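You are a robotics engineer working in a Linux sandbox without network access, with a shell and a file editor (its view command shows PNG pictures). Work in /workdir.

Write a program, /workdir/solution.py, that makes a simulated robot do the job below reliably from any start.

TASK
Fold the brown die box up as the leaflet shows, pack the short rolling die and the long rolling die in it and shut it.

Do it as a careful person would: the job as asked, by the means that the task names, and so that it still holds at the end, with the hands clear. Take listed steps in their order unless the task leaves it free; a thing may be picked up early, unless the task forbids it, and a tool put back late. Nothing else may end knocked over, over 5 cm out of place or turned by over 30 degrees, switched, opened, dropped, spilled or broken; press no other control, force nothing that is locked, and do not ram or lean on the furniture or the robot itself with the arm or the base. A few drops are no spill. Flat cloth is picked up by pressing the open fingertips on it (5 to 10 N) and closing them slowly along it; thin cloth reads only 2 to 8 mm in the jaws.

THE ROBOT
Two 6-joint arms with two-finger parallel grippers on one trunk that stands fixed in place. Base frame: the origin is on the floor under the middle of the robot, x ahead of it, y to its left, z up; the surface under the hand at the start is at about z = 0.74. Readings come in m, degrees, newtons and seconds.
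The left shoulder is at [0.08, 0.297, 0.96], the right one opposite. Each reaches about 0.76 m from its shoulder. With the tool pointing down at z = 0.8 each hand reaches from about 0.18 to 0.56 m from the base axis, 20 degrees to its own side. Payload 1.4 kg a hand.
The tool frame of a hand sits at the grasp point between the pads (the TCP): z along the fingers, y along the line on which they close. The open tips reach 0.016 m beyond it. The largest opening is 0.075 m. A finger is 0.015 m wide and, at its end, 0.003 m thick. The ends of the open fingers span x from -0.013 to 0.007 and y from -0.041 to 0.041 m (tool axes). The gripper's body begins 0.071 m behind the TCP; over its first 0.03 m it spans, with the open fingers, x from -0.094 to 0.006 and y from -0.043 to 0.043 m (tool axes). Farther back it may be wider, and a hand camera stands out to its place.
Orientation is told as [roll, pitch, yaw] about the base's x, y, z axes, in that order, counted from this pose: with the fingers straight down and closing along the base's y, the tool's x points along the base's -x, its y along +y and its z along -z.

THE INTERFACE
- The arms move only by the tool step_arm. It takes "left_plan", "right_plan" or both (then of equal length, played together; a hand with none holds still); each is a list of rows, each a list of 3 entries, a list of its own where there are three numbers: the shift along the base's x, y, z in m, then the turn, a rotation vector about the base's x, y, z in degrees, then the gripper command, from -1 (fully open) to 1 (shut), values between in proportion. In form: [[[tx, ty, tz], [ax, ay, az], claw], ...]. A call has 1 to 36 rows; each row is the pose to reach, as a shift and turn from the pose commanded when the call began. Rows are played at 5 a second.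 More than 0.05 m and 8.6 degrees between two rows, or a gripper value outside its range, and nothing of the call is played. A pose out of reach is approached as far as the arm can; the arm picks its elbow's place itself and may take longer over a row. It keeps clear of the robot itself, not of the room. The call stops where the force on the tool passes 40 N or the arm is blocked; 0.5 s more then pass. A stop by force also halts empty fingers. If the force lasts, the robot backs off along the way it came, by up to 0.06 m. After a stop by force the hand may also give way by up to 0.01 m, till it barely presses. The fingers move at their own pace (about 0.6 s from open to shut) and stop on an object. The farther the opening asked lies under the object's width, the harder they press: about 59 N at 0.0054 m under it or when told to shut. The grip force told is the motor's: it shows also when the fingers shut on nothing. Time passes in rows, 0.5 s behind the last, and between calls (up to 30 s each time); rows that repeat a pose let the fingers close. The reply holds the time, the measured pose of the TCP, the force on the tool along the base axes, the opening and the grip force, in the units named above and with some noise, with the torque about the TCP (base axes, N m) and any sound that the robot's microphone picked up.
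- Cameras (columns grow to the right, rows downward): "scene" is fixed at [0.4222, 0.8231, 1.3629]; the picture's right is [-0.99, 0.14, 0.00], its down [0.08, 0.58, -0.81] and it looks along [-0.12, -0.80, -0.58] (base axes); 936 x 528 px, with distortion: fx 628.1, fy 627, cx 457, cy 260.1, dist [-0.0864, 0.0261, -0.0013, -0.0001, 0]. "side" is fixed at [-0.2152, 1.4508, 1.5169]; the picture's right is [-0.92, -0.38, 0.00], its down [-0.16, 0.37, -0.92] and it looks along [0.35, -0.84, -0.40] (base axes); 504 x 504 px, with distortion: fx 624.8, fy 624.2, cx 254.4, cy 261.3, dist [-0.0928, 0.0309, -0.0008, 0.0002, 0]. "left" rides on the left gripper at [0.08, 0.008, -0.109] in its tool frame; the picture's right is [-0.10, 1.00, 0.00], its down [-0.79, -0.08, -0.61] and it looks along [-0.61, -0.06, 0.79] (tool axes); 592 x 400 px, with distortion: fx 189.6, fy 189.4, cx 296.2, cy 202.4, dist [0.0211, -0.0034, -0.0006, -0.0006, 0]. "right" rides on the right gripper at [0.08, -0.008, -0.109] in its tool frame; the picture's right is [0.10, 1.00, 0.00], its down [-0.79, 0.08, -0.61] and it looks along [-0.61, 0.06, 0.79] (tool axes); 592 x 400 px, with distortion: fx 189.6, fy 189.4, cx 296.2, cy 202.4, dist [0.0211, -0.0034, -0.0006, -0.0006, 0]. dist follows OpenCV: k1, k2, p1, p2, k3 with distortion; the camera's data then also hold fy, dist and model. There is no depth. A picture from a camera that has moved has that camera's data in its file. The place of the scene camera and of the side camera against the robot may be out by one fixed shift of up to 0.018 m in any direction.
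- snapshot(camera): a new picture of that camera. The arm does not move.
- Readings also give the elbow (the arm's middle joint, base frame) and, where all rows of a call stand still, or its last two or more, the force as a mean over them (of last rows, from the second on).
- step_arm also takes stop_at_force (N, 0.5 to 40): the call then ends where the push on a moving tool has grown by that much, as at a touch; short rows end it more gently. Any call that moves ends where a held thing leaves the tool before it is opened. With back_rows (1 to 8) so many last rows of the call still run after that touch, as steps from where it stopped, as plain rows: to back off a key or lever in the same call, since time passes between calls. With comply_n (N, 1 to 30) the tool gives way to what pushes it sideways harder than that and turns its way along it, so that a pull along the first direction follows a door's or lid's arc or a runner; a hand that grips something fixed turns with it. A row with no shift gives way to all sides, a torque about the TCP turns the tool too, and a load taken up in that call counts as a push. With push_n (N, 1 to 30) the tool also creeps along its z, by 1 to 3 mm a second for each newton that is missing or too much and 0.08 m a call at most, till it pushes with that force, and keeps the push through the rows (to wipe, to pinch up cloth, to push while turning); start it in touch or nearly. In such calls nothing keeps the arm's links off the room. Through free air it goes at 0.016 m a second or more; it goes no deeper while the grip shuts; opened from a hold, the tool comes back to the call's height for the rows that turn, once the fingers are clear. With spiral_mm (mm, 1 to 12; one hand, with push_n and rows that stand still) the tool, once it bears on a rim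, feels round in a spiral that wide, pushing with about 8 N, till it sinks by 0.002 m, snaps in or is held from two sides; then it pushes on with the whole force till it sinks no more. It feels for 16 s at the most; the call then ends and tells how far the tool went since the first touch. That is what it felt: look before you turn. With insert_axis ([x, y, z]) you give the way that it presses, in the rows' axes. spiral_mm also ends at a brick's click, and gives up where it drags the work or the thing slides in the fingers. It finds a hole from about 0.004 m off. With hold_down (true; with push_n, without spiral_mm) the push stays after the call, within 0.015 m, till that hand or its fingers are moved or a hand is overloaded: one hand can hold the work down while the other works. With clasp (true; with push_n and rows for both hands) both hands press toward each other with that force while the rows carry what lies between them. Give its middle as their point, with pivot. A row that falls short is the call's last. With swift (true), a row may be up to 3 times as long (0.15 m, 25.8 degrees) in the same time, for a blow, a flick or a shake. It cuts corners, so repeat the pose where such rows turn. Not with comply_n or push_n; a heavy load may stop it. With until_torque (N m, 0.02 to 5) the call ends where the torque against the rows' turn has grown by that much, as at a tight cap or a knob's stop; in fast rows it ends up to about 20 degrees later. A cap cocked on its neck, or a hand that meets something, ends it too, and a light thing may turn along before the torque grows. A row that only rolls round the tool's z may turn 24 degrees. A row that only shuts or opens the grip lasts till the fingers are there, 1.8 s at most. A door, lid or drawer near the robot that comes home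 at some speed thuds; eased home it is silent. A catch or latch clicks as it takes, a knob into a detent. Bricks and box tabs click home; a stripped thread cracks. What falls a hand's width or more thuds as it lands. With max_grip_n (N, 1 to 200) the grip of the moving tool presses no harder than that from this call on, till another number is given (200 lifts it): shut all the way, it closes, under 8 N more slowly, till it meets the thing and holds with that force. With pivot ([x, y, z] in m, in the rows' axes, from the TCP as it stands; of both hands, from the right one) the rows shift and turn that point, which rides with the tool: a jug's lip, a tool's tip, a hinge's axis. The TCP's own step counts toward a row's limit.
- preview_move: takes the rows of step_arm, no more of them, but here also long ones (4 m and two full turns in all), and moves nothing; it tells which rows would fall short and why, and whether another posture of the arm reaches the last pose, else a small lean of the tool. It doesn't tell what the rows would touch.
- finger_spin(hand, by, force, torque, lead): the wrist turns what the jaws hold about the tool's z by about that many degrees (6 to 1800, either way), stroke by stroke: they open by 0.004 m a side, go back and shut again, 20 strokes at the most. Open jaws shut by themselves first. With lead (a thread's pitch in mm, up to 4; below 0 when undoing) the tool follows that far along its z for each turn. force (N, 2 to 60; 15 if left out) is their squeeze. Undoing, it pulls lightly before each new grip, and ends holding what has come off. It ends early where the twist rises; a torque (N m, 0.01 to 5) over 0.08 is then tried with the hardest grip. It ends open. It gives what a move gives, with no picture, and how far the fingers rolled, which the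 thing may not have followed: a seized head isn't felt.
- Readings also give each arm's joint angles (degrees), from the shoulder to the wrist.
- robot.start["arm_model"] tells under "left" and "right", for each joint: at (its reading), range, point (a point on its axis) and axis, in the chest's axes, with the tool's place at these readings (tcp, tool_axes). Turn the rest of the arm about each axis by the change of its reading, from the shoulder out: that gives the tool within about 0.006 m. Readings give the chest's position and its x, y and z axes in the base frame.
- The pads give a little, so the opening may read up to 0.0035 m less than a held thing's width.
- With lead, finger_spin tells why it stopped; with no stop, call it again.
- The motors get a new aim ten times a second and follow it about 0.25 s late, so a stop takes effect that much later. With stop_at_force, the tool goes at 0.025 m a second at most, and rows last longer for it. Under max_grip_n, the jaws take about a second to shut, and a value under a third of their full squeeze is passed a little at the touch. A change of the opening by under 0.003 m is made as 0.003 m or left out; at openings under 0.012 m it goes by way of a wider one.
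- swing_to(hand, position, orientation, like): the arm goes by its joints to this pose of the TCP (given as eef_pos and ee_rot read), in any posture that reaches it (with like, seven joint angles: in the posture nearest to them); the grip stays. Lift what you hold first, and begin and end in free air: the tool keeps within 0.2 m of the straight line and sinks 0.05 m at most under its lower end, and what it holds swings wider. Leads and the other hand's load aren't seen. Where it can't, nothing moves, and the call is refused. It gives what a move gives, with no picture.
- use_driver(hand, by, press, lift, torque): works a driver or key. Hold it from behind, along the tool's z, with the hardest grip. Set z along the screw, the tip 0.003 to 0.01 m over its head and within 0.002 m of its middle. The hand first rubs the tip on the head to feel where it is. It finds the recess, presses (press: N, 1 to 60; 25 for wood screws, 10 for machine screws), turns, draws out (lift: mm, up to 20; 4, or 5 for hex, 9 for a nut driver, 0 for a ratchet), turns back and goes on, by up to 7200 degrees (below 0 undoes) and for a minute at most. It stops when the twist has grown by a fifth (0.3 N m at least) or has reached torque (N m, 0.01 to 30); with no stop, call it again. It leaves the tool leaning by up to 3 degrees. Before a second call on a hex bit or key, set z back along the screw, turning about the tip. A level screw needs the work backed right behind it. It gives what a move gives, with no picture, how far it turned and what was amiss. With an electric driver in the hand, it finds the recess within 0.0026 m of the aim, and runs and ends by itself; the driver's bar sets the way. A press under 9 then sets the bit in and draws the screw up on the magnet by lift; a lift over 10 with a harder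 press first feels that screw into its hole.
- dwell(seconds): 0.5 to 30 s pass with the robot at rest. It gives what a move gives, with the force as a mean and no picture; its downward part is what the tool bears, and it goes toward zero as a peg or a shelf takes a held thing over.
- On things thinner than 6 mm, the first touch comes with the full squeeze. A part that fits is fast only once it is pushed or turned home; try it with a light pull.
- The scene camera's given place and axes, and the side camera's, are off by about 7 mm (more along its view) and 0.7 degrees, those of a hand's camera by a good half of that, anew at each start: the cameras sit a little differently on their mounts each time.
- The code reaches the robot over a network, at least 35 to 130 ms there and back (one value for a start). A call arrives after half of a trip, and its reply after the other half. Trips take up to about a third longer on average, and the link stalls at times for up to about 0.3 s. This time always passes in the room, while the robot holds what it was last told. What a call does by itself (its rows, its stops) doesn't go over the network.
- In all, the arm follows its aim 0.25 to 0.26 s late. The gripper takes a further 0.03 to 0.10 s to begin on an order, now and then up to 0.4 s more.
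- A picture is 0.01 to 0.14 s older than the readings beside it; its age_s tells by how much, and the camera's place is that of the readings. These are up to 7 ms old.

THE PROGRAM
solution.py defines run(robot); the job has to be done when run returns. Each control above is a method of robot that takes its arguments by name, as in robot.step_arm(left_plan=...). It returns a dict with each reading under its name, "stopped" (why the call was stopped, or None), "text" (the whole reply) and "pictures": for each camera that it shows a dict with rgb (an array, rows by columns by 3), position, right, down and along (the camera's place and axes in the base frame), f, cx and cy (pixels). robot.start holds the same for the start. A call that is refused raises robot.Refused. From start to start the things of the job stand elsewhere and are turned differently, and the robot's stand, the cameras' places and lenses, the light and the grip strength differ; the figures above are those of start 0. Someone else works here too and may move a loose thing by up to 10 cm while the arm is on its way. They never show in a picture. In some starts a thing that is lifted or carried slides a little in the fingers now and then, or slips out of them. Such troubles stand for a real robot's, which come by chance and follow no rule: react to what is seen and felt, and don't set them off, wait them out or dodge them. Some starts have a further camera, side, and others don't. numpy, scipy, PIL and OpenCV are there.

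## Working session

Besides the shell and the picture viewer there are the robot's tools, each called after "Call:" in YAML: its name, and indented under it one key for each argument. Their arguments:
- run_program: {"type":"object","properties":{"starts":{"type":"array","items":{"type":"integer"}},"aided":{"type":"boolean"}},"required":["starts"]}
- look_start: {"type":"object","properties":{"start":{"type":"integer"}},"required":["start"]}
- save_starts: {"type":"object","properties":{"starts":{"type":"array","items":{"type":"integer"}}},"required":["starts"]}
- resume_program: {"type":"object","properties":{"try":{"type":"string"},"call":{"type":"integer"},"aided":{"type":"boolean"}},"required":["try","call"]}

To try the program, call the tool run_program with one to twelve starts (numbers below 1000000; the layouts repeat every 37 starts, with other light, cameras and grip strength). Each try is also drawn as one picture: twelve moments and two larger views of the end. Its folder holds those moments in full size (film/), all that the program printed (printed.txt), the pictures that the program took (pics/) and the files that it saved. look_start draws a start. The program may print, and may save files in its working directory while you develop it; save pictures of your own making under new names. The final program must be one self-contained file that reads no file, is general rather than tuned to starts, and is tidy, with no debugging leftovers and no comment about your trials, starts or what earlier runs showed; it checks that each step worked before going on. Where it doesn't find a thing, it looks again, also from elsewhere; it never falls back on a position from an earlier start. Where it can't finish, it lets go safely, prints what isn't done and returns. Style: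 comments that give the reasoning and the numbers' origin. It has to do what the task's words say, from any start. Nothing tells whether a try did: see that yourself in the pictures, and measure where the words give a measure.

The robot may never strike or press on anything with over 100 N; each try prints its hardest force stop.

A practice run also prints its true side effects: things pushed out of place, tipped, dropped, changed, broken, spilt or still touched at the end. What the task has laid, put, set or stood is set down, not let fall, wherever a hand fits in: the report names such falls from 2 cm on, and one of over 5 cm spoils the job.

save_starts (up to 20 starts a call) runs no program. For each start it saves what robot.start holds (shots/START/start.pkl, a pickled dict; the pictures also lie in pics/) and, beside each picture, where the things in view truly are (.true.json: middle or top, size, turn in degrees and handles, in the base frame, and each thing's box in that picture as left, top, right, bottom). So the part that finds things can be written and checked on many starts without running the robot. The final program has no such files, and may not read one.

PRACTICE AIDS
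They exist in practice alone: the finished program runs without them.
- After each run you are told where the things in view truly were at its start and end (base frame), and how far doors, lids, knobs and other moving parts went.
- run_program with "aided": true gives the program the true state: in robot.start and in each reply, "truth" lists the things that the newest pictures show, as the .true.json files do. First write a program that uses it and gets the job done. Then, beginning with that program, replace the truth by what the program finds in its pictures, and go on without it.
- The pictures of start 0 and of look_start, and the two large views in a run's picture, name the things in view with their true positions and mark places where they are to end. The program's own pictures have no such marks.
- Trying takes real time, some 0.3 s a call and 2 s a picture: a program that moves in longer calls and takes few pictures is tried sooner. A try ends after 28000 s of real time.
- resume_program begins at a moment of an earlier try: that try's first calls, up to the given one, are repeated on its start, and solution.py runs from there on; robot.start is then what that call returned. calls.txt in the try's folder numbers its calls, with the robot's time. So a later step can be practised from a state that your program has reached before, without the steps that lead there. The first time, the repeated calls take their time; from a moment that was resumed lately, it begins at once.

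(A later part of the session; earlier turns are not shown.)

```bash
cd /workdir && cat runs/072_start204/log.txt | tail -25; python3 mk.py final && cmp solution.py old/final_e.py && echo final_e in place
```

```text
# 1 move the short die aside t=33
# 2 move the long die aside t=33
# 3 lay the blank straight t=33
   look 490/6 y+5 l[-2,-7,2] r[2,6,4]
23 travel:2 
24 straighten:21 @=424,40,0,-149,0
25 straighten:21 @=382,43,1,-152,0
26 travel:2 
   look 293/3*20/10*26/37*293/3 y+4 l[-2,-5,2] r[2,5,4]
30 travel:2 l-2,-2,-4 
31 straighten:21 @=386,36,0,-175,0
32 travel:2 
   look 279/3*270/2*277/4*279/3 y+7 l[-1,-4,3] r[1,3,4]
39 travel:2 
41 travel:2 
43 travel:2 
45 travel:2 
47 travel:2 
48 travel:2 r-4,0,-3 
50 travel:2 r-3,-1,-5 
52 travel:2 
54 travel:2 
56 travel:2 
   survey 65/37 50/19 75/23 58/19 68/23 57/11 82/18 42/18 28/9 136/0 85/2 152/1 123/3 145/1 91/1 155/4 125/3 46/0 y+4 7 7
END [] Ls=0 Rs=0 Lf=0 Rf=0 Lb=0 Rb=0 F=0 T=0 I=0 B=0 Lid=0 Lw=0 Rw=0 Fl=0 @=386,36,0,-175,0 short=541,401,0,-47,0 long=577,-237,0,-35,0
final_e in place
```

Call:
run_program:
  starts: [204,209,210,211,212,213,214,215,216,217,218,219]

```text
start 204: the program ran to its end; ended at 928 s after 384 calls; force stops 0; side effects: none; picture: runs/073_start204/film.png
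truly, at the start (base frame, m): brown die box middle [0.47, 0.12, 0.741], turned 174.0 degrees; short rolling die middle [0.541, 0.401, 0.748], turned 133.0 degrees; brown die box inside top [0.47, 0.118, 0.743], turned 174.0 degrees; long rolling die middle [0.577, -0.237, 0.748], turned -35.0 degrees; brown die box right side middle [0.367, 0.13, 0.741], turned to -0.0 degrees (shut 90.0, open 0.0); brown die box right front ear middle [0.375, 0.212, 0.741], turned to -0.0 degrees (shut 90.0, open 0.0); brown die box right back ear middle [0.359, 0.048, 0.741], turned to 0.0 degrees (shut 90.0, open 0.0); brown die box front wall middle [0.478, 0.203, 0.741], turned to -0.0 degrees (shut 90.0, open 0.0); brown die box wall top middle [0.481, 0.232, 0.741], turned to -0.0 degrees (shut 90.0, open 0.0); brown die box inner wall middle [0.484, 0.262, 0.741], turned to -0.0 degrees (shut 90.0, open 0.0); brown die box back wall middle [0.462, 0.037, 0.741], turned to -0.0 degrees (shut 90.0, open 0.0); brown die box right lid wing middle [0.363, -0.034, 0.741], turned to 0.0 degrees (shut 90.0, open 0.0); brown die box lid middle [0.454, -0.041, 0.741], turned to -0.0 degrees (shut 90.0, open 0.0); brown die box left side middle [0.572, 0.109, 0.741], turned to -0.0 degrees (shut 90.0, open 0.0); brown die box left front ear middle [0.58, 0.192, 0.741], turned to -0.0 degrees (shut 90.0, open 0.0); brown die box lid flap middle [0.447, -0.114, 0.741], turned to -0.0 degrees (shut 90.0, open 0.0)
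truly, at the end (base frame, m): brown die box middle [0.384, -0.009, 0.741], turned 2.0 degrees; short rolling die middle [0.408, 0.025, 0.751], turned 170.0 degrees; brown die box inside top [0.384, -0.007, 0.743], turned 2.0 degrees; long rolling die middle [0.39, -0.023, 0.751], turned 1.0 degrees; brown die box left front ear middle [0.338, -0.064, 0.768], turned to 89.6 degrees (shut 90.0, open 0.0); brown die box wall top middle [0.386, -0.062, 0.795], turned to 80.9 degrees (shut 90.0, open 0.0); brown die box front wall middle [0.386, -0.066, 0.768], turned to 89.5 degrees (shut 90.0, open 0.0); brown die box inner wall middle [0.386, -0.058, 0.769], turned to 98.2 degrees (shut 90.0, open 0.0); brown die box left back ear middle [0.334, 0.043, 0.768], turned to 89.5 degrees (shut 90.0, open 0.0); brown die box lid flap middle [0.385, -0.054, 0.77], turned to 86.2 degrees (shut 90.0, open 0.0); brown die box back wall middle [0.381, 0.049, 0.768], turned to 87.7 degrees (shut 90.0, open 0.0); brown die box right front ear middle [0.433, -0.06, 0.768], turned to 89.6 degrees (shut 90.0, open 0.0); brown die box right back ear middle [0.429, 0.046, 0.768], turned to 89.5 degrees (shut 90.0, open 0.0); brown die box left side middle [0.307, -0.012, 0.768], turned to 89.5 degrees (shut 90.0, open 0.0); brown die box left lid wing middle [0.312, -0.007, 0.774], turned to 90.1 degrees (shut 90.0, open 0.0); brown die box lid middle [0.383, -0.002, 0.793], turned to 93.6 degrees (shut 90.0, open 0.0)
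truly, parts that move: brown die box right side turns from 90 (shut) to 0 (open) degrees: -0 at the start, -0 to 139 on the way, 89 at the end; brown die box right front ear turns from 90 (shut) to 0 (open) degrees: -0 at the start, -9 to 154.8 on the way, 89.6 at the end; brown die box right back ear turns from 90 (shut) to 0 (open) degrees: 0 at the start, -9 to 150 on the way, 89.5 at the end; brown die box front wall turns from 90 (shut) to 0 (open) degrees: -0 at the start, -0.1 to 90.6 on the way, 89.5 at the end; brown die box wall top turns from 90 (shut) to 0 (open) degrees: -0 at the start, -0 to 111.5 on the way, 80.9 at the end; brown die box inner wall turns from 90 (shut) to 0 (open) degrees: -0 at the start, -5.9 to 110.3 on the way, 98.2 at the end; brown die box back wall turns from 90 (shut) to 0 (open) degrees: -0 at the start, -0.5 to 90.5 on the way, 87.7 at the end; brown die box right lid wing turns from 90 (shut) to 0 (open) degrees: 0 at the start, 0 to 152.3 on the way, 90.2 at the end
The box is folded, packed and shut.

start 209: the program ran to its end; ended at 910 s after 386 calls; force stops 0; side effects: none; picture: runs/073_start209/film.png
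truly, at the start (base frame, m): brown die box middle [0.524, 0.133, 0.741], turned 92.0 degrees; short rolling die middle [0.4, 0.424, 0.748], turned 173.0 degrees; brown die box inside top [0.522, 0.133, 0.743], turned 92.0 degrees; long rolling die middle [0.391, -0.162, 0.748], turned 169.0 degrees; brown die box right lid wing middle [0.358, 0.219, 0.741], turned to 0.0 degrees (shut 90.0, open 0.0); brown die box right back ear middle [0.439, 0.233, 0.741], turned to 0.0 degrees (shut 90.0, open 0.0); brown die box lid middle [0.363, 0.128, 0.741], turned to -0.0 degrees (shut 90.0, open 0.0); brown die box lid flap middle [0.289, 0.126, 0.741], turned to -0.0 degrees (shut 90.0, open 0.0); brown die box back wall middle [0.441, 0.13, 0.741], turned to -0.0 degrees (shut 90.0, open 0.0); brown die box right side middle [0.521, 0.236, 0.741], turned to -0.0 degrees (shut 90.0, open 0.0); brown die box left lid wing middle [0.362, 0.038, 0.741], turned to 0.0 degrees (shut 90.0, open 0.0); brown die box right front ear middle [0.604, 0.238, 0.741], turned to -0.0 degrees (shut 90.0, open 0.0); brown die box left back ear middle [0.444, 0.027, 0.741], turned to 0.0 degrees (shut 90.0, open 0.0); brown die box front wall middle [0.607, 0.135, 0.741], turned to -0.0 degrees (shut 90.0, open 0.0); brown die box left side middle [0.527, 0.029, 0.741], turned to -0.0 degrees (shut 90.0, open 0.0); brown die box wall top middle [0.637, 0.136, 0.741], turned to -0.0 degrees (shut 90.0, open 0.0)
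truly, at the end (base frame, m): brown die box middle [0.385, -0.002, 0.741], turned 0.0 degrees; short rolling die middle [0.402, 0.022, 0.751], turned 178.0 degrees; brown die box inside top [0.385, -0.001, 0.743], turned 0.0 degrees; long rolling die middle [0.398, -0.018, 0.751], turned -180.0 degrees; brown die box wall top middle [0.385, -0.056, 0.795], turned to 83.1 degrees (shut 90.0, open 0.0); brown die box left front ear middle [0.337, -0.055, 0.768], turned to 89.6 degrees (shut 90.0, open 0.0); brown die box left back ear middle [0.338, 0.051, 0.768], turned to 89.7 degrees (shut 90.0, open 0.0); brown die box front wall middle [0.385, -0.059, 0.768], turned to 89.5 degrees (shut 90.0, open 0.0); brown die box back wall middle [0.386, 0.055, 0.768], turned to 87.8 degrees (shut 90.0, open 0.0); brown die box inner wall middle [0.385, -0.052, 0.769], turned to 96.1 degrees (shut 90.0, open 0.0); brown die box lid flap middle [0.385, -0.047, 0.768], turned to 85.2 degrees (shut 90.0, open 0.0); brown die box right front ear middle [0.432, -0.056, 0.768], turned to 89.6 degrees (shut 90.0, open 0.0); brown die box right back ear middle [0.433, 0.051, 0.768], turned to 89.5 degrees (shut 90.0, open 0.0); brown die box left lid wing middle [0.313, 0.003, 0.773], turned to 89.2 degrees (shut 90.0, open 0.0); brown die box left side middle [0.308, -0.002, 0.768], turned to 89.7 degrees (shut 90.0, open 0.0); brown die box lid middle [0.385, 0.005, 0.792], turned to 94.6 degrees (shut 90.0, open 0.0)
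truly, parts that move: brown die box right lid wing turns from 90 (shut) to 0 (open) degrees: 0 at the start, 0 to 152.6 on the way, 90.4 at the end; brown die box right back ear turns from 90 (shut) to 0 (open) degrees: 0 at the start, -7.8 to 150.7 on the way, 89.5 at the end; brown die box lid turns from 90 (shut) to 0 (open) degrees: -0 at the start, -0.6 to 94.6 on the way, 94.6 at the end; brown die box lid flap turns from 90 (shut) to 0 (open) degrees: -0 at the start, -15.7 to 116.4 on the way, 85.2 at the end; brown die box back wall turns from 90 (shut) to 0 (open) degrees: -0 at the start, -0.6 to 90.5 on the way, 87.8 at the end; brown die box right side turns from 90 (shut) to 0 (open) degrees: -0 at the start, -0 to 138.4 on the way, 89.7 at the end; brown die box left lid wing turns from 90 (shut) to 0 (open) degrees: 0 at the start, 0 to 150.7 on the way, 89.2 at the end; brown die box right front ear turns from 90 (shut) to 0 (open) degrees: -0 at the start, -7.8 to 154.5 on the way, 89.6 at the end
The box is folded, packed and shut.

start 210: the program ran to its end; ended at 945 s after 400 calls; force stops 0; side effects: none; picture: runs/073_start210/film.png
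truly, at the start (base frame, m): brown die box middle [0.41, -0.001, 0.741], turned 115.0 degrees; short rolling die middle [0.496, 0.314, 0.748], turned 88.0 degrees; brown die box inside top [0.409, -0.002, 0.743], turned 115.0 degrees; long rolling die middle [0.352, -0.277, 0.748], turned -167.0 degrees; brown die box right side middle [0.366, 0.092, 0.741], turned to -0.0 degrees (shut 90.0, open 0.0); brown die box right back ear middle [0.291, 0.057, 0.741], turned to 0.0 degrees (shut 90.0, open 0.0); brown die box right front ear middle [0.441, 0.127, 0.741], turned to -0.0 degrees (shut 90.0, open 0.0); brown die box right lid wing middle [0.223, 0.011, 0.741], turned to 0.0 degrees (shut 90.0, open 0.0); brown die box back wall middle [0.335, -0.037, 0.741], turned to -0.0 degrees (shut 90.0, open 0.0); brown die box front wall middle [0.485, 0.034, 0.741], turned to -0.0 degrees (shut 90.0, open 0.0); brown die box lid middle [0.264, -0.07, 0.741], turned to -0.0 degrees (shut 90.0, open 0.0); brown die box wall top middle [0.512, 0.047, 0.741], turned to -0.0 degrees (shut 90.0, open 0.0); brown die box inner wall middle [0.539, 0.06, 0.741], turned to -0.0 degrees (shut 90.0, open 0.0); brown die box lid flap middle [0.198, -0.101, 0.741], turned to -0.0 degrees (shut 90.0, open 0.0); brown die box left side middle [0.454, -0.095, 0.741], turned to -0.0 degrees (shut 90.0, open 0.0); brown die box left back ear middle [0.379, -0.13, 0.741], turned to 0.0 degrees (shut 90.0, open 0.0)
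truly, at the end (base frame, m): brown die box middle [0.384, -0.003, 0.741], turned 0.0 degrees; short rolling die middle [0.4, 0.022, 0.751], turned -3.0 degrees; brown die box inside top [0.384, -0.001, 0.743], turned 0.0 degrees; long rolling die middle [0.393, -0.018, 0.751], turned -180.0 degrees; brown die box wall top middle [0.384, -0.057, 0.795], turned to 80.4 degrees (shut 90.0, open 0.0); brown die box left front ear middle [0.337, -0.057, 0.768], turned to 89.6 degrees (shut 90.0, open 0.0); brown die box left back ear middle [0.336, 0.05, 0.768], turned to 89.5 degrees (shut 90.0, open 0.0); brown die box front wall middle [0.384, -0.06, 0.768], turned to 89.5 degrees (shut 90.0, open 0.0); brown die box back wall middle [0.383, 0.055, 0.768], turned to 87.6 degrees (shut 90.0, open 0.0); brown die box inner wall middle [0.384, -0.053, 0.769], turned to 98.7 degrees (shut 90.0, open 0.0); brown die box lid flap middle [0.384, -0.048, 0.771], turned to 86.8 degrees (shut 90.0, open 0.0); brown die box right front ear middle [0.432, -0.056, 0.768], turned to 89.6 degrees (shut 90.0, open 0.0); brown die box right back ear middle [0.431, 0.051, 0.768], turned to 89.5 degrees (shut 90.0, open 0.0); brown die box left side middle [0.307, -0.004, 0.768], turned to 89.4 degrees (shut 90.0, open 0.0); brown die box left lid wing middle [0.311, 0.001, 0.775], turned to 89.1 degrees (shut 90.0, open 0.0); brown die box lid middle [0.384, 0.004, 0.794], turned to 93.0 degrees (shut 90.0, open 0.0)
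truly, parts that move: brown die box right side turns from 90 (shut) to 0 (open) degrees: -0 at the start, -0 to 138.3 on the way, 89.4 at the end; brown die box right back ear turns from 90 (shut) to 0 (open) degrees: 0 at the start, -7.5 to 154.7 on the way, 89.5 at the end; brown die box right front ear turns from 90 (shut) to 0 (open) degrees: -0 at the start, -7.5 to 152.5 on the way, 89.6 at the end; brown die box right lid wing turns from 90 (shut) to 0 (open) degrees: 0 at the start, 0 to 152.6 on the way, 90.5 at the end; brown die box back wall turns from 90 (shut) to 0 (open) degrees: -0 at the start, -0.5 to 90.5 on the way, 87.6 at the end; brown die box front wall turns from 90 (shut) to 0 (open) degrees: -0 at the start, -0 to 90.4 on the way, 89.5 at the end; brown die box lid turns from 90 (shut) to 0 (open) degrees: -0 at the start, -0.1 to 93 on the way, 93 at the end; brown die box wall top turns from 90 (shut) to 0 (open) degrees: -0 at the start, -0 to 99 on the way, 80.4 at the end
The box is folded, packed and shut.

start 211: the program ran to its end; ended at 952 s after 404 calls; force stops 0; side effects: none; picture: runs/073_start211/film.png
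truly, at the start (base frame, m): brown die box middle [0.399, 0.059, 0.741], turned 106.0 degrees; short rolling die middle [0.455, 0.31, 0.748], turned -168.0 degrees; brown die box inside top [0.397, 0.058, 0.743], turned 106.0 degrees; long rolling die middle [0.297, -0.251, 0.748], turned 52.0 degrees; brown die box left lid wing middle [0.266, -0.073, 0.741], turned to 0.0 degrees (shut 90.0, open 0.0); brown die box left back ear middle [0.347, -0.062, 0.741], turned to 0.0 degrees (shut 90.0, open 0.0); brown die box lid middle [0.244, 0.016, 0.741], turned to -0.0 degrees (shut 90.0, open 0.0); brown die box lid flap middle [0.173, -0.004, 0.741], turned to -0.0 degrees (shut 90.0, open 0.0); brown die box back wall middle [0.319, 0.037, 0.741], turned to -0.0 degrees (shut 90.0, open 0.0); brown die box left side middle [0.427, -0.04, 0.741], turned to -0.0 degrees (shut 90.0, open 0.0); brown die box right lid wing middle [0.217, 0.102, 0.741], turned to 0.0 degrees (shut 90.0, open 0.0); brown die box right back ear middle [0.292, 0.136, 0.741], turned to 0.0 degrees (shut 90.0, open 0.0); brown die box left front ear middle [0.506, -0.018, 0.741], turned to -0.0 degrees (shut 90.0, open 0.0); brown die box right side middle [0.371, 0.158, 0.741], turned to -0.0 degrees (shut 90.0, open 0.0); brown die box front wall middle [0.479, 0.081, 0.741], turned to -0.0 degrees (shut 90.0, open 0.0); brown die box wall top middle [0.508, 0.089, 0.741], turned to -0.0 degrees (shut 90.0, open 0.0)
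truly, at the end (base frame, m): brown die box middle [0.387, 0.001, 0.741], turned 2.0 degrees; short rolling die middle [0.405, 0.025, 0.751], turned 180.0 degrees; brown die box inside top [0.387, 0.002, 0.743], turned 2.0 degrees; long rolling die middle [0.396, -0.016, 0.751], turned 2.0 degrees; brown die box wall top middle [0.389, -0.053, 0.795], turned to 82.0 degrees (shut 90.0, open 0.0); brown die box left front ear middle [0.341, -0.054, 0.768], turned to 89.6 degrees (shut 90.0, open 0.0); brown die box left back ear middle [0.338, 0.053, 0.768], turned to 89.5 degrees (shut 90.0, open 0.0); brown die box back wall middle [0.385, 0.058, 0.768], turned to 87.7 degrees (shut 90.0, open 0.0); brown die box front wall middle [0.389, -0.056, 0.768], turned to 89.5 degrees (shut 90.0, open 0.0); brown die box inner wall middle [0.389, -0.049, 0.769], turned to 97.2 degrees (shut 90.0, open 0.0); brown die box lid flap middle [0.388, -0.044, 0.768], turned to 85.1 degrees (shut 90.0, open 0.0); brown die box right back ear middle [0.433, 0.055, 0.768], turned to 89.5 degrees (shut 90.0, open 0.0); brown die box right front ear middle [0.436, -0.051, 0.768], turned to 89.6 degrees (shut 90.0, open 0.0); brown die box left lid wing middle [0.315, 0.004, 0.773], turned to 89.2 degrees (shut 90.0, open 0.0); brown die box lid middle [0.387, 0.008, 0.792], turned to 94.7 degrees (shut 90.0, open 0.0); brown die box left side middle [0.31, -0.002, 0.768], turned to 89.7 degrees (shut 90.0, open 0.0)
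truly, parts that move: brown die box left lid wing turns from 90 (shut) to 0 (open) degrees: 0 at the start, 0 to 150.5 on the way, 89.2 at the end; brown die box left back ear turns from 90 (shut) to 0 (open) degrees: 0 at the start, -10.1 to 150.7 on the way, 89.5 at the end; brown die box lid turns from 90 (shut) to 0 (open) degrees: -0 at the start, -1.1 to 94.7 on the way, 94.7 at the end; brown die box lid flap turns from 90 (shut) to 0 (open) degrees: -0 at the start, -14.1 to 114.5 on the way, 85.1 at the end; brown die box back wall turns from 90 (shut) to 0 (open) degrees: -0 at the start, -0.5 to 90.5 on the way, 87.7 at the end; brown die box left side turns from 90 (shut) to 0 (open) degrees: -0 at the start, -0 to 139.5 on the way, 89.7 at the end; brown die box right lid wing turns from 90 (shut) to 0 (open) degrees: 0 at the start, 0 to 153 on the way, 90.8 at the end; brown die box right back ear turns from 90 (shut) to 0 (open) degrees: 0 at the start, -9.6 to 153.8 on the way, 89.5 at the end
The box is folded, packed and shut.

start 212: the program ran to its end; ended at 957 s after 406 calls; force stops 0; side effects: none; picture: runs/073_start212/film.png
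truly, at the start (base frame, m): brown die box middle [0.461, -0.006, 0.741], turned -84.0 degrees; short rolling die middle [0.633, 0.183, 0.748], turned -173.0 degrees; brown die box inside top [0.462, -0.006, 0.743], turned -84.0 degrees; long rolling die middle [0.457, -0.307, 0.748], turned 155.0 degrees; brown die box inner wall middle [0.319, -0.019, 0.741], turned to -0.0 degrees (shut 90.0, open 0.0); brown die box wall top middle [0.348, -0.017, 0.741], turned to -0.0 degrees (shut 90.0, open 0.0); brown die box right front ear middle [0.389, -0.116, 0.741], turned to -0.0 degrees (shut 90.0, open 0.0); brown die box front wall middle [0.378, -0.014, 0.741], turned to -0.0 degrees (shut 90.0, open 0.0); brown die box right side middle [0.471, -0.108, 0.741], turned to -0.0 degrees (shut 90.0, open 0.0); brown die box left front ear middle [0.369, 0.089, 0.741], turned to -0.0 degrees (shut 90.0, open 0.0); brown die box left side middle [0.451, 0.097, 0.741], turned to -0.0 degrees (shut 90.0, open 0.0); brown die box right back ear middle [0.553, -0.1, 0.741], turned to 0.0 degrees (shut 90.0, open 0.0); brown die box back wall middle [0.544, 0.002, 0.741], turned to -0.0 degrees (shut 90.0, open 0.0); brown die box left back ear middle [0.533, 0.105, 0.741], turned to 0.0 degrees (shut 90.0, open 0.0)
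truly, at the end (base frame, m): brown die box middle [0.379, 0.001, 0.741], turned 1.0 degrees; short rolling die middle [0.398, 0.023, 0.751], turned 179.0 degrees; brown die box inside top [0.379, 0.003, 0.743], turned 1.0 degrees; long rolling die middle [0.389, -0.015, 0.751], turned -179.0 degrees; brown die box wall top middle [0.38, -0.052, 0.795], turned to 83.3 degrees (shut 90.0, open 0.0); brown die box left front ear middle [0.333, -0.053, 0.768], turned to 89.6 degrees (shut 90.0, open 0.0); brown die box left back ear middle [0.33, 0.053, 0.768], turned to 89.5 degrees (shut 90.0, open 0.0); brown die box back wall middle [0.378, 0.059, 0.768], turned to 87.7 degrees (shut 90.0, open 0.0); brown die box front wall middle [0.38, -0.056, 0.768], turned to 89.5 degrees (shut 90.0, open 0.0); brown die box inner wall middle [0.38, -0.049, 0.769], turned to 95.9 degrees (shut 90.0, open 0.0); brown die box lid flap middle [0.38, -0.044, 0.771], turned to 86.6 degrees (shut 90.0, open 0.0); brown die box right back ear middle [0.425, 0.056, 0.768], turned to 89.5 degrees (shut 90.0, open 0.0); brown die box right front ear middle [0.428, -0.051, 0.768], turned to 89.6 degrees (shut 90.0, open 0.0); brown die box left lid wing middle [0.307, 0.004, 0.775], turned to 90.4 degrees (shut 90.0, open 0.0); brown die box lid middle [0.379, 0.008, 0.794], turned to 93.1 degrees (shut 90.0, open 0.0); brown die box left side middle [0.302, -0.001, 0.768], turned to 89.5 degrees (shut 90.0, open 0.0)
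truly, parts that move: brown die box inner wall turns from 90 (shut) to 0 (open) degrees: -0 at the start, -3.4 to 110.6 on the way, 95.9 at the end; brown die box wall top turns from 90 (shut) to 0 (open) degrees: -0 at the start, -0 to 113.2 on the way, 83.3 at the end; brown die box right front ear turns from 90 (shut) to 0 (open) degrees: -0 at the start, -10.9 to 156.5 on the way, 89.6 at the end; brown die box front wall turns from 90 (shut) to 0 (open) degrees: -0 at the start, -0.1 to 90.8 on the way, 89.5 at the end; brown die box right side turns from 90 (shut) to 0 (open) degrees: -0 at the start, -0 to 139.9 on the way, 89.4 at the end; brown die box left front ear turns from 90 (shut) to 0 (open) degrees: -0 at the start, -7.6 to 156 on the way, 89.6 at the end; brown die box left side turns from 90 (shut) to 0 (open) degrees: -0 at the start, -0 to 138.4 on the way, 89.5 at the end; brown die box right back ear turns from 90 (shut) to 0 (open) degrees: 0 at the start, -10.9 to 152.1 on the way, 89.5 at the end
The box is folded, packed and shut.

start 213: the program ran to its end; ended at 974 s after 401 calls; force stops 0; side effects: none; picture: runs/073_start213/film.png
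truly, at the start (base frame, m): brown die box middle [0.47, 0.061, 0.741], turned -84.0 degrees; short rolling die middle [0.606, 0.418, 0.748], turned -149.0 degrees; brown die box inside top [0.472, 0.061, 0.743], turned -84.0 degrees; long rolling die middle [0.576, -0.157, 0.748], turned 111.0 degrees; brown die box left front ear middle [0.376, 0.154, 0.741], turned to -0.0 degrees (shut 90.0, open 0.0); brown die box left side middle [0.458, 0.163, 0.741], turned to -0.0 degrees (shut 90.0, open 0.0); brown die box wall top middle [0.358, 0.048, 0.741], turned to -0.0 degrees (shut 90.0, open 0.0); brown die box front wall middle [0.387, 0.051, 0.741], turned to -0.0 degrees (shut 90.0, open 0.0); brown die box inner wall middle [0.328, 0.045, 0.741], turned to -0.0 degrees (shut 90.0, open 0.0); brown die box left back ear middle [0.541, 0.172, 0.741], turned to 0.0 degrees (shut 90.0, open 0.0); brown die box back wall middle [0.553, 0.07, 0.741], turned to -0.0 degrees (shut 90.0, open 0.0); brown die box right front ear middle [0.399, -0.051, 0.741], turned to -0.0 degrees (shut 90.0, open 0.0); brown die box right side middle [0.481, -0.042, 0.741], turned to -0.0 degrees (shut 90.0, open 0.0); brown die box left lid wing middle [0.623, 0.169, 0.741], turned to 0.0 degrees (shut 90.0, open 0.0); brown die box lid middle [0.63, 0.079, 0.741], turned to -0.0 degrees (shut 90.0, open 0.0); brown die box right back ear middle [0.563, -0.032, 0.741], turned to 0.0 degrees (shut 90.0, open 0.0)
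truly, at the end (base frame, m): brown die box middle [0.382, -0.007, 0.741], turned 2.0 degrees; short rolling die middle [0.403, 0.017, 0.751], turned -179.0 degrees; brown die box inside top [0.382, -0.006, 0.743], turned 2.0 degrees; long rolling die middle [0.393, -0.024, 0.751], turned -178.0 degrees; brown die box wall top middle [0.384, -0.061, 0.795], turned to 80.7 degrees (shut 90.0, open 0.0); brown die box left front ear middle [0.337, -0.062, 0.768], turned to 89.6 degrees (shut 90.0, open 0.0); brown die box front wall middle [0.384, -0.064, 0.768], turned to 89.5 degrees (shut 90.0, open 0.0); brown die box left back ear middle [0.334, 0.045, 0.768], turned to 89.5 degrees (shut 90.0, open 0.0); brown die box inner wall middle [0.384, -0.057, 0.769], turned to 98.5 degrees (shut 90.0, open 0.0); brown die box back wall middle [0.381, 0.05, 0.768], turned to 87.7 degrees (shut 90.0, open 0.0); brown die box lid flap middle [0.384, -0.053, 0.768], turned to 85.1 degrees (shut 90.0, open 0.0); brown die box right front ear middle [0.431, -0.059, 0.768], turned to 89.6 degrees (shut 90.0, open 0.0); brown die box right back ear middle [0.428, 0.047, 0.768], turned to 89.5 degrees (shut 90.0, open 0.0); brown die box left side middle [0.306, -0.009, 0.768], turned to 89.7 degrees (shut 90.0, open 0.0); brown die box left lid wing middle [0.31, -0.004, 0.773], turned to 89.8 degrees (shut 90.0, open 0.0); brown die box lid middle [0.382, 0.0, 0.792], turned to 94.7 degrees (shut 90.0, open 0.0)
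truly, parts that move: brown die box left front ear turns from 90 (shut) to 0 (open) degrees: -0 at the start, -9.5 to 152.2 on the way, 89.6 at the end; brown die box left side turns from 90 (shut) to 0 (open) degrees: -0 at the start, -0 to 139.2 on the way, 89.7 at the end; brown die box wall top turns from 90 (shut) to 0 (open) degrees: -0 at the start, -0 to 108.3 on the way, 80.7 at the end; brown die box front wall turns from 90 (shut) to 0 (open) degrees: -0 at the start, -0 to 90.5 on the way, 89.5 at the end; brown die box inner wall turns from 90 (shut) to 0 (open) degrees: -0 at the start, -3.6 to 107.3 on the way, 98.5 at the end; brown die box left back ear turns from 90 (shut) to 0 (open) degrees: 0 at the start, -9.4 to 149.9 on the way, 89.5 at the end; brown die box back wall turns from 90 (shut) to 0 (open) degrees: -0 at the start, -0.5 to 90.5 on the way, 87.7 at the end; brown die box right front ear turns from 90 (shut) to 0 (open) degrees: -0 at the start, -10.9 to 154.7 on the way, 89.6 at the end
The box is folded, packed and shut.

start 214: the program ran to its end; ended at 930 s after 397 calls; force stops 0; side effects: none; picture: runs/073_start214/film.png
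truly, at the start (base frame, m): brown die box middle [0.478, 0.135, 0.741], turned -99.0 degrees; short rolling die middle [0.418, 0.341, 0.748], turned -133.0 degrees; brown die box inside top [0.479, 0.135, 0.743], turned -99.0 degrees; long rolling die middle [0.34, -0.191, 0.748], turned -137.0 degrees; brown die box right front ear middle [0.38, 0.047, 0.741], turned to -0.0 degrees (shut 90.0, open 0.0); brown die box right side middle [0.461, 0.033, 0.741], turned to -0.0 degrees (shut 90.0, open 0.0); brown die box inner wall middle [0.337, 0.158, 0.741], turned to -0.0 degrees (shut 90.0, open 0.0); brown die box wall top middle [0.366, 0.153, 0.741], turned to -0.0 degrees (shut 90.0, open 0.0); brown die box front wall middle [0.395, 0.148, 0.741], turned to -0.0 degrees (shut 90.0, open 0.0); brown die box right back ear middle [0.543, 0.02, 0.741], turned to 0.0 degrees (shut 90.0, open 0.0); brown die box left front ear middle [0.412, 0.25, 0.741], turned to -0.0 degrees (shut 90.0, open 0.0); brown die box back wall middle [0.56, 0.122, 0.741], turned to -0.0 degrees (shut 90.0, open 0.0); brown die box left side middle [0.494, 0.237, 0.741], turned to -0.0 degrees (shut 90.0, open 0.0); brown die box right lid wing middle [0.625, 0.02, 0.741], turned to 0.0 degrees (shut 90.0, open 0.0); brown die box lid middle [0.637, 0.11, 0.741], turned to -0.0 degrees (shut 90.0, open 0.0)
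truly, at the end (base frame, m): brown die box middle [0.386, -0.007, 0.741], turned -3.0 degrees; short rolling die middle [0.403, 0.016, 0.751], turned 178.0 degrees; brown die box inside top [0.386, -0.005, 0.743], turned -3.0 degrees; long rolling die middle [0.394, -0.025, 0.751], turned 178.0 degrees; brown die box wall top middle [0.383, -0.061, 0.795], turned to 88.6 degrees (shut 90.0, open 0.0); brown die box left front ear middle [0.336, -0.058, 0.768], turned to 89.6 degrees (shut 90.0, open 0.0); brown die box left back ear middle [0.342, 0.049, 0.768], turned to 89.5 degrees (shut 90.0, open 0.0); brown die box front wall middle [0.383, -0.064, 0.768], turned to 89.5 degrees (shut 90.0, open 0.0); brown die box inner wall middle [0.384, -0.057, 0.768], turned to 90.7 degrees (shut 90.0, open 0.0); brown die box back wall middle [0.389, 0.05, 0.768], turned to 87.7 degrees (shut 90.0, open 0.0); brown die box lid flap middle [0.384, -0.052, 0.769], turned to 85.7 degrees (shut 90.0, open 0.0); brown die box right front ear middle [0.431, -0.063, 0.768], turned to 89.6 degrees (shut 90.0, open 0.0); brown die box right back ear middle [0.436, 0.044, 0.768], turned to 89.5 degrees (shut 90.0, open 0.0); brown die box left lid wing middle [0.315, 0.002, 0.774], turned to 89.9 degrees (shut 90.0, open 0.0); brown die box left side middle [0.31, -0.003, 0.768], turned to 89.6 degrees (shut 90.0, open 0.0); brown die box lid middle [0.387, 0.0, 0.793], turned to 94.1 degrees (shut 90.0, open 0.0)
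truly, parts that move: brown die box right front ear turns from 90 (shut) to 0 (open) degrees: -0 at the start, -10.8 to 154.3 on the way, 89.6 at the end; brown die box right side turns from 90 (shut) to 0 (open) degrees: -0 at the start, -0 to 139.9 on the way, 89.6 at the end; brown die box inner wall turns from 90 (shut) to 0 (open) degrees: -0 at the start, -5.4 to 110.8 on the way, 90.7 at the end; brown die box wall top turns from 90 (shut) to 0 (open) degrees: -0 at the start, -0 to 113.5 on the way, 88.6 at the end; brown die box front wall turns from 90 (shut) to 0 (open) degrees: -0 at the start, -0 to 90.6 on the way, 89.5 at the end; brown die box right back ear turns from 90 (shut) to 0 (open) degrees: 0 at the start, -10.8 to 153 on the way, 89.5 at the end; brown die box left front ear turns from 90 (shut) to 0 (open) degrees: -0 at the start, -11.8 to 153.6 on the way, 89.6 at the end; brown die box back wall turns from 90 (shut) to 0 (open) degrees: -0 at the start, -0.5 to 90.5 on the way, 87.7 at the end
The box is folded, packed and shut.

start 215: the program ran to its end; ended at 945 s after 393 calls; force stops 0; side effects: none; picture: runs/073_start215/film.png
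truly, at the start (base frame, m): brown die box middle [0.418, 0.135, 0.741], turned -14.0 degrees; short rolling die middle [0.292, 0.312, 0.748], turned -109.0 degrees; brown die box inside top [0.418, 0.136, 0.743], turned -14.0 degrees; long rolling die middle [0.464, -0.184, 0.748], turned 163.0 degrees; brown die box left back ear middle [0.337, 0.239, 0.741], turned to 0.0 degrees (shut 90.0, open 0.0); brown die box left side middle [0.318, 0.159, 0.741], turned to -0.0 degrees (shut 90.0, open 0.0); brown die box back wall middle [0.438, 0.216, 0.741], turned to -0.0 degrees (shut 90.0, open 0.0); brown die box left lid wing middle [0.368, 0.315, 0.741], turned to 0.0 degrees (shut 90.0, open 0.0); brown die box inner wall middle [0.384, -0.004, 0.741], turned to -0.0 degrees (shut 90.0, open 0.0); brown die box left front ear middle [0.298, 0.079, 0.741], turned to -0.0 degrees (shut 90.0, open 0.0); brown die box wall top middle [0.391, 0.025, 0.741], turned to -0.0 degrees (shut 90.0, open 0.0); brown die box lid middle [0.456, 0.291, 0.741], turned to -0.0 degrees (shut 90.0, open 0.0); brown die box front wall middle [0.398, 0.054, 0.741], turned to -0.0 degrees (shut 90.0, open 0.0); brown die box right back ear middle [0.538, 0.191, 0.741], turned to 0.0 degrees (shut 90.0, open 0.0); brown die box lid flap middle [0.473, 0.363, 0.741], turned to -0.0 degrees (shut 90.0, open 0.0); brown die box right side middle [0.518, 0.11, 0.741], turned to -0.0 degrees (shut 90.0, open 0.0)
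truly, at the end (base frame, m): brown die box middle [0.382, -0.009, 0.741], turned 2.0 degrees; short rolling die middle [0.402, 0.015, 0.751], turned 178.0 degrees; brown die box inside top [0.382, -0.008, 0.743], turned 2.0 degrees; long rolling die middle [0.397, -0.025, 0.751], turned -178.0 degrees; brown die box wall top middle [0.384, -0.063, 0.795], turned to 83.0 degrees (shut 90.0, open 0.0); brown die box left front ear middle [0.336, -0.064, 0.768], turned to 89.6 degrees (shut 90.0, open 0.0); brown die box front wall middle [0.384, -0.066, 0.768], turned to 89.5 degrees (shut 90.0, open 0.0); brown die box inner wall middle [0.384, -0.059, 0.769], turned to 96.1 degrees (shut 90.0, open 0.0); brown die box left back ear middle [0.333, 0.042, 0.768], turned to 89.5 degrees (shut 90.0, open 0.0); brown die box lid flap middle [0.383, -0.055, 0.771], turned to 86.6 degrees (shut 90.0, open 0.0); brown die box back wall middle [0.38, 0.048, 0.768], turned to 87.7 degrees (shut 90.0, open 0.0); brown die box right front ear middle [0.431, -0.061, 0.768], turned to 89.6 degrees (shut 90.0, open 0.0); brown die box right back ear middle [0.428, 0.046, 0.768], turned to 89.5 degrees (shut 90.0, open 0.0); brown die box left side middle [0.305, -0.012, 0.768], turned to 89.5 degrees (shut 90.0, open 0.0); brown die box left lid wing middle [0.31, -0.007, 0.775], turned to 89.6 degrees (shut 90.0, open 0.0); brown die box lid middle [0.382, -0.002, 0.794], turned to 93.2 degrees (shut 90.0, open 0.0)
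truly, parts that move: brown die box left back ear turns from 90 (shut) to 0 (open) degrees: 0 at the start, -8.5 to 153.6 on the way, 89.5 at the end; brown die box left side turns from 90 (shut) to 0 (open) degrees: -0 at the start, -0 to 138.8 on the way, 89.5 at the end; brown die box back wall turns from 90 (shut) to 0 (open) degrees: -0 at the start, -0.5 to 90.5 on the way, 87.7 at the end; brown die box left lid wing turns from 90 (shut) to 0 (open) degrees: 0 at the start, 0 to 151.5 on the way, 89.6 at the end; brown die box inner wall turns from 90 (shut) to 0 (open) degrees: -0 at the start, -6.5 to 106.1 on the way, 96.1 at the end; brown die box left front ear turns from 90 (shut) to 0 (open) degrees: -0 at the start, -8.6 to 155.4 on the way, 89.6 at the end; brown die box wall top turns from 90 (shut) to 0 (open) degrees: -0 at the start, -0 to 113.3 on the way, 83 at the end; brown die box lid turns from 90 (shut) to 0 (open) degrees: -0 at the start, -0.6 to 93.2 on the way, 93.2 at the end
The box is folded, packed and shut.

start 216: the program ran to its end; ended at 976 s after 406 calls; force stops 0; side effects: none; picture: runs/073_start216/film.png
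truly, at the start (base frame, m): brown die box middle [0.363, 0.276, 0.741], turned 3.0 degrees; short rolling die middle [0.205, 0.41, 0.748], turned -43.0 degrees; brown die box inside top [0.363, 0.277, 0.743], turned 3.0 degrees; long rolling die middle [0.33, -0.037, 0.748], turned 23.0 degrees; brown die box inner wall middle [0.37, 0.133, 0.741], turned to -0.0 degrees (shut 90.0, open 0.0); brown die box left front ear middle [0.264, 0.188, 0.741], turned to -0.0 degrees (shut 90.0, open 0.0); brown die box wall top middle [0.369, 0.163, 0.741], turned to -0.0 degrees (shut 90.0, open 0.0); brown die box front wall middle [0.367, 0.192, 0.741], turned to -0.0 degrees (shut 90.0, open 0.0); brown die box left side middle [0.26, 0.27, 0.741], turned to -0.0 degrees (shut 90.0, open 0.0); brown die box left back ear middle [0.256, 0.353, 0.741], turned to 0.0 degrees (shut 90.0, open 0.0); brown die box back wall middle [0.359, 0.359, 0.741], turned to -0.0 degrees (shut 90.0, open 0.0); brown die box left lid wing middle [0.264, 0.435, 0.741], turned to 0.0 degrees (shut 90.0, open 0.0); brown die box right front ear middle [0.47, 0.198, 0.741], turned to -0.0 degrees (shut 90.0, open 0.0); brown die box lid middle [0.355, 0.437, 0.741], turned to -0.0 degrees (shut 90.0, open 0.0); brown die box right side middle [0.466, 0.281, 0.741], turned to -0.0 degrees (shut 90.0, open 0.0); brown die box right back ear middle [0.462, 0.363, 0.741], turned to 0.0 degrees (shut 90.0, open 0.0)
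truly, at the end (base frame, m): brown die box middle [0.384, -0.005, 0.741], turned -2.0 degrees; short rolling die middle [0.397, 0.02, 0.751], turned -5.0 degrees; brown die box inside top [0.384, -0.003, 0.743], turned -2.0 degrees; long rolling die middle [0.391, -0.021, 0.751], turned -1.0 degrees; brown die box wall top middle [0.382, -0.058, 0.795], turned to 83.3 degrees (shut 90.0, open 0.0); brown die box left front ear middle [0.335, -0.057, 0.768], turned to 89.6 degrees (shut 90.0, open 0.0); brown die box front wall middle [0.382, -0.061, 0.768], turned to 89.5 degrees (shut 90.0, open 0.0); brown die box left back ear middle [0.338, 0.05, 0.768], turned to 89.5 degrees (shut 90.0, open 0.0); brown die box inner wall middle [0.382, -0.054, 0.769], turned to 95.9 degrees (shut 90.0, open 0.0); brown die box back wall middle [0.385, 0.053, 0.768], turned to 87.7 degrees (shut 90.0, open 0.0); brown die box lid flap middle [0.382, -0.05, 0.768], turned to 85.2 degrees (shut 90.0, open 0.0); brown die box right front ear middle [0.429, -0.06, 0.768], turned to 89.6 degrees (shut 90.0, open 0.0); brown die box right back ear middle [0.433, 0.047, 0.768], turned to 89.5 degrees (shut 90.0, open 0.0); brown die box left lid wing middle [0.312, 0.003, 0.773], turned to 89.3 degrees (shut 90.0, open 0.0); brown die box left side middle [0.307, -0.002, 0.768], turned to 89.7 degrees (shut 90.0, open 0.0); brown die box lid middle [0.384, 0.002, 0.792], turned to 94.6 degrees (shut 90.0, open 0.0)
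truly, parts that move: brown die box inner wall turns from 90 (shut) to 0 (open) degrees: -0 at the start, -5.7 to 110.2 on the way, 95.9 at the end; brown die box left front ear turns from 90 (shut) to 0 (open) degrees: -0 at the start, -10.1 to 154 on the way, 89.6 at the end; brown die box wall top turns from 90 (shut) to 0 (open) degrees: -0 at the start, -0 to 107.1 on the way, 83.3 at the end; brown die box front wall turns from 90 (shut) to 0 (open) degrees: -0 at the start, -0.1 to 90.4 on the way, 89.5 at the end; brown die box left side turns from 90 (shut) to 0 (open) degrees: -0 at the start, -0 to 139.6 on the way, 89.7 at the end; brown die box left back ear turns from 90 (shut) to 0 (open) degrees: 0 at the start, -10.1 to 157.6 on the way, 89.5 at the end; brown die box back wall turns from 90 (shut) to 0 (open) degrees: -0 at the start, -0.6 to 90.5 on the way, 87.7 at the end; brown die box left lid wing turns from 90 (shut) to 0 (open) degrees: 0 at the start, 0 to 150.7 on the way, 89.3 at the end
The box is folded, packed and shut.

start 217: the program ran to its end; ended at 966 s after 405 calls; force stops 0; side effects: none; picture: runs/073_start217/film.png
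truly, at the start (base frame, m): brown die box middle [0.405, -0.054, 0.741], turned -18.0 degrees; short rolling die middle [0.283, 0.232, 0.748], turned 125.0 degrees; brown die box inside top [0.405, -0.052, 0.743], turned -18.0 degrees; long rolling die middle [0.245, -0.245, 0.748], turned -51.0 degrees; brown die box left back ear middle [0.332, 0.057, 0.741], turned to 0.0 degrees (shut 90.0, open 0.0); brown die box left lid wing middle [0.369, 0.13, 0.741], turned to 0.0 degrees (shut 90.0, open 0.0); brown die box left side middle [0.306, -0.022, 0.741], turned to -0.0 degrees (shut 90.0, open 0.0); brown die box back wall middle [0.43, 0.026, 0.741], turned to -0.0 degrees (shut 90.0, open 0.0); brown die box lid middle [0.454, 0.1, 0.741], turned to -0.0 degrees (shut 90.0, open 0.0); brown die box lid flap middle [0.477, 0.17, 0.741], turned to -0.0 degrees (shut 90.0, open 0.0); brown die box inner wall middle [0.36, -0.189, 0.741], turned to -0.0 degrees (shut 90.0, open 0.0); brown die box left front ear middle [0.281, -0.1, 0.741], turned to -0.0 degrees (shut 90.0, open 0.0); brown die box wall top middle [0.37, -0.161, 0.741], turned to -0.0 degrees (shut 90.0, open 0.0); brown die box front wall middle [0.379, -0.133, 0.741], turned to -0.0 degrees (shut 90.0, open 0.0); brown die box right lid wing middle [0.542, 0.074, 0.741], turned to 0.0 degrees (shut 90.0, open 0.0); brown die box right back ear middle [0.528, -0.007, 0.741], turned to 0.0 degrees (shut 90.0, open 0.0)
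truly, at the end (base frame, m): brown die box middle [0.382, -0.01, 0.741], turned 1.0 degrees; short rolling die middle [0.403, 0.017, 0.751], turned 180.0 degrees; brown die box inside top [0.382, -0.009, 0.743], turned 1.0 degrees; long rolling die middle [0.392, -0.025, 0.751], turned 0.0 degrees; brown die box wall top middle [0.383, -0.064, 0.795], turned to 87.7 degrees (shut 90.0, open 0.0); brown die box left front ear middle [0.336, -0.065, 0.768], turned to 89.6 degrees (shut 90.0, open 0.0); brown die box front wall middle [0.383, -0.067, 0.768], turned to 89.5 degrees (shut 90.0, open 0.0); brown die box inner wall middle [0.383, -0.06, 0.768], turned to 91.5 degrees (shut 90.0, open 0.0); brown die box lid flap middle [0.383, -0.056, 0.772], turned to 87.3 degrees (shut 90.0, open 0.0); brown die box left back ear middle [0.333, 0.042, 0.768], turned to 89.5 degrees (shut 90.0, open 0.0); brown die box back wall middle [0.381, 0.047, 0.768], turned to 87.6 degrees (shut 90.0, open 0.0); brown die box right front ear middle [0.431, -0.063, 0.768], turned to 89.6 degrees (shut 90.0, open 0.0); brown die box left side middle [0.305, -0.012, 0.768], turned to 89.4 degrees (shut 90.0, open 0.0); brown die box right back ear middle [0.428, 0.044, 0.768], turned to 89.4 degrees (shut 90.0, open 0.0); brown die box left lid wing middle [0.31, -0.007, 0.776], turned to 90.2 degrees (shut 90.0, open 0.0); brown die box lid middle [0.382, -0.003, 0.794], turned to 92.4 degrees (shut 90.0, open 0.0)
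truly, parts that move: brown die box left back ear turns from 90 (shut) to 0 (open) degrees: 0 at the start, -8.2 to 152.6 on the way, 89.5 at the end; brown die box left lid wing turns from 90 (shut) to 0 (open) degrees: 0 at the start, 0 to 152.4 on the way, 90.2 at the end; brown die box left side turns from 90 (shut) to 0 (open) degrees: -0 at the start, -0 to 138.7 on the way, 89.4 at the end; brown die box back wall turns from 90 (shut) to 0 (open) degrees: -0 at the start, -0.6 to 90.5 on the way, 87.6 at the end; brown die box lid turns from 90 (shut) to 0 (open) degrees: -0 at the start, -1.5 to 92.4 on the way, 92.4 at the end; brown die box lid flap turns from 90 (shut) to 0 (open) degrees: -0 at the start, -19.9 to 120.8 on the way, 87.3 at the end; brown die box inner wall turns from 90 (shut) to 0 (open) degrees: -0 at the start, -5.8 to 111 on the way, 91.5 at the end; brown die box left front ear turns from 90 (shut) to 0 (open) degrees: -0 at the start, -8.2 to 151.3 on the way, 89.6 at the end
The box is folded, packed and shut.

start 218: the program ran to its end; ended at 923 s after 393 calls; force stops 0; side effects: none; picture: runs/073_start218/film.png
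truly, at the start (base frame, m): brown die box middle [0.354, 0.157, 0.741], turned -82.0 degrees; short rolling die middle [0.464, 0.402, 0.748], turned -13.0 degrees; brown die box inside top [0.356, 0.157, 0.743], turned -82.0 degrees; long rolling die middle [0.536, -0.195, 0.748], turned 56.0 degrees; brown die box left front ear middle [0.258, 0.248, 0.741], turned to -0.0 degrees (shut 90.0, open 0.0); brown die box left side middle [0.34, 0.259, 0.741], turned to -0.0 degrees (shut 90.0, open 0.0); brown die box left back ear middle [0.422, 0.27, 0.741], turned to 0.0 degrees (shut 90.0, open 0.0)
truly, at the end (base frame, m): brown die box middle [0.381, -0.002, 0.741], turned -1.0 degrees; short rolling die middle [0.396, 0.027, 0.751], turned -1.0 degrees; long rolling die middle [0.392, -0.019, 0.751], turned 0.0 degrees; brown die box wall top middle [0.38, -0.055, 0.795], turned to 84.2 degrees (shut 90.0, open 0.0); brown die box left front ear middle [0.333, -0.054, 0.768], turned to 89.6 degrees (shut 90.0, open 0.0); brown die box left back ear middle [0.334, 0.052, 0.768], turned to 89.5 degrees (shut 90.0, open 0.0); brown die box front wall middle [0.38, -0.059, 0.768], turned to 89.5 degrees (shut 90.0, open 0.0); brown die box inner wall middle [0.38, -0.051, 0.769], turned to 95.0 degrees (shut 90.0, open 0.0); brown die box back wall middle [0.382, 0.056, 0.768], turned to 87.7 degrees (shut 90.0, open 0.0); brown die box lid flap middle [0.38, -0.047, 0.77], turned to 86.0 degrees (shut 90.0, open 0.0); brown die box right front ear middle [0.428, -0.056, 0.768], turned to 89.6 degrees (shut 90.0, open 0.0); brown die box right back ear middle [0.429, 0.051, 0.768], turned to 89.5 degrees (shut 90.0, open 0.0); brown die box left lid wing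 middle [0.309, 0.004, 0.774], turned to 90.0 degrees (shut 90.0, open 0.0); brown die box left side middle [0.304, -0.001, 0.768], turned to 89.6 degrees (shut 90.0, open 0.0); brown die box lid middle [0.381, 0.005, 0.793], turned to 93.8 degrees (shut 90.0, open 0.0); brown die box right lid wing middle [0.453, 0.002, 0.774], turned to 90.6 degrees (shut 90.0, open 0.0)
truly, parts that move: brown die box left front ear turns from 90 (shut) to 0 (open) degrees: -0 at the start, -10.5 to 152.4 on the way, 89.6 at the end; brown die box left side turns from 90 (shut) to 0 (open) degrees: -0 at the start, -0 to 139.7 on the way, 89.6 at the end; brown die box left back ear turns from 90 (shut) to 0 (open) degrees: 0 at the start, -10.5 to 150.6 on the way, 89.5 at the end; brown die box front wall turns from 90 (shut) to 0 (open) degrees: -0 at the start, -0 to 90.7 on the way, 89.5 at the end; brown die box wall top turns from 90 (shut) to 0 (open) degrees: -0 at the start, -0 to 106.4 on the way, 84.2 at the end; brown die box inner wall turns from 90 (shut) to 0 (open) degrees: -0 at the start, -6.5 to 111.2 on the way, 95 at the end; brown die box left lid wing turns from 90 (shut) to 0 (open) degrees: 0 at the start, 0 to 152 on the way, 90 at the end; brown die box back wall turns from 90 (shut) to 0 (open) degrees: -0 at the start, -0.6 to 90.5 on the way, 87.7 at the end
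The box is folded, packed and shut.

start 219: the program ran to its end; ended at 975 s after 410 calls; force stops 0; side effects: none; picture: runs/073_start219/film.png
truly, at the start (base frame, m): brown die box middle [0.447, 0.03, 0.741], turned -69.0 degrees; short rolling die middle [0.465, 0.269, 0.748], turned -84.0 degrees; brown die box inside top [0.449, 0.03, 0.743], turned -69.0 degrees; long rolling die middle [0.49, -0.237, 0.748], turned 39.0 degrees; brown die box inner wall middle [0.314, -0.022, 0.741], turned to -0.0 degrees (shut 90.0, open 0.0); brown die box left side middle [0.41, 0.126, 0.741], turned to -0.0 degrees (shut 90.0, open 0.0); brown die box wall top middle [0.342, -0.011, 0.741], turned to -0.0 degrees (shut 90.0, open 0.0); brown die box left front ear middle [0.333, 0.096, 0.741], turned to -0.0 degrees (shut 90.0, open 0.0); brown die box front wall middle [0.37, 0.0, 0.741], turned to -0.0 degrees (shut 90.0, open 0.0); brown die box right front ear middle [0.408, -0.096, 0.741], turned to -0.0 degrees (shut 90.0, open 0.0); brown die box left back ear middle [0.487, 0.156, 0.741], turned to 0.0 degrees (shut 90.0, open 0.0); brown die box right side middle [0.485, -0.066, 0.741], turned to -0.0 degrees (shut 90.0, open 0.0); brown die box back wall middle [0.525, 0.06, 0.741], turned to -0.0 degrees (shut 90.0, open 0.0); brown die box left lid wing middle [0.568, 0.174, 0.741], turned to 0.0 degrees (shut 90.0, open 0.0); brown die box right back ear middle [0.561, -0.037, 0.741], turned to 0.0 degrees (shut 90.0, open 0.0); brown die box lid middle [0.598, 0.088, 0.741], turned to -0.0 degrees (shut 90.0, open 0.0)
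truly, at the end (base frame, m): brown die box middle [0.383, -0.008, 0.741], turned 2.0 degrees; short rolling die middle [0.402, 0.018, 0.751], turned 1.0 degrees; brown die box inside top [0.383, -0.006, 0.743], turned 2.0 degrees; long rolling die middle [0.397, -0.023, 0.751], turned 2.0 degrees; brown die box wall top middle [0.385, -0.061, 0.795], turned to 87.8 degrees (shut 90.0, open 0.0); brown die box left front ear middle [0.337, -0.063, 0.768], turned to 89.6 degrees (shut 90.0, open 0.0); brown die box front wall middle [0.385, -0.065, 0.768], turned to 89.5 degrees (shut 90.0, open 0.0); brown die box inner wall middle [0.384, -0.058, 0.768], turned to 91.4 degrees (shut 90.0, open 0.0); brown die box left back ear middle [0.334, 0.044, 0.768], turned to 89.5 degrees (shut 90.0, open 0.0); brown die box lid flap middle [0.384, -0.053, 0.769], turned to 85.6 degrees (shut 90.0, open 0.0); brown die box back wall middle [0.381, 0.05, 0.768], turned to 87.7 degrees (shut 90.0, open 0.0); brown die box right front ear middle [0.432, -0.06, 0.768], turned to 89.6 degrees (shut 90.0, open 0.0); brown die box right back ear middle [0.429, 0.047, 0.768], turned to 89.5 degrees (shut 90.0, open 0.0); brown die box left side middle [0.306, -0.01, 0.768], turned to 89.6 degrees (shut 90.0, open 0.0); brown die box left lid wing middle [0.311, -0.005, 0.774], turned to 90.3 degrees (shut 90.0, open 0.0); brown die box lid middle [0.383, -0.001, 0.793], turned to 94.2 degrees (shut 90.0, open 0.0)
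truly, parts that move: brown die box inner wall turns from 90 (shut) to 0 (open) degrees: -0 at the start, -2.9 to 110.9 on the way, 91.4 at the end; brown die box left side turns from 90 (shut) to 0 (open) degrees: -0 at the start, -0 to 140.1 on the way, 89.6 at the end; brown die box wall top turns from 90 (shut) to 0 (open) degrees: -0 at the start, -0 to 110.6 on the way, 87.8 at the end; brown die box left front ear turns from 90 (shut) to 0 (open) degrees: -0 at the start, -11.4 to 151.7 on the way, 89.6 at the end; brown die box front wall turns from 90 (shut) to 0 (open) degrees: -0 at the start, -0.1 to 91.1 on the way, 89.5 at the end; brown die box right front ear turns from 90 (shut) to 0 (open) degrees: -0 at the start, -10.6 to 153 on the way, 89.6 at the end; brown die box left back ear turns from 90 (shut) to 0 (open) degrees: 0 at the start, -11.3 to 149.9 on the way, 89.5 at the end; brown die box right side turns from 90 (shut) to 0 (open) degrees: -0 at the start, -0 to 139.8 on the way, 89.7 at the end
The box is folded, packed and shut.
```

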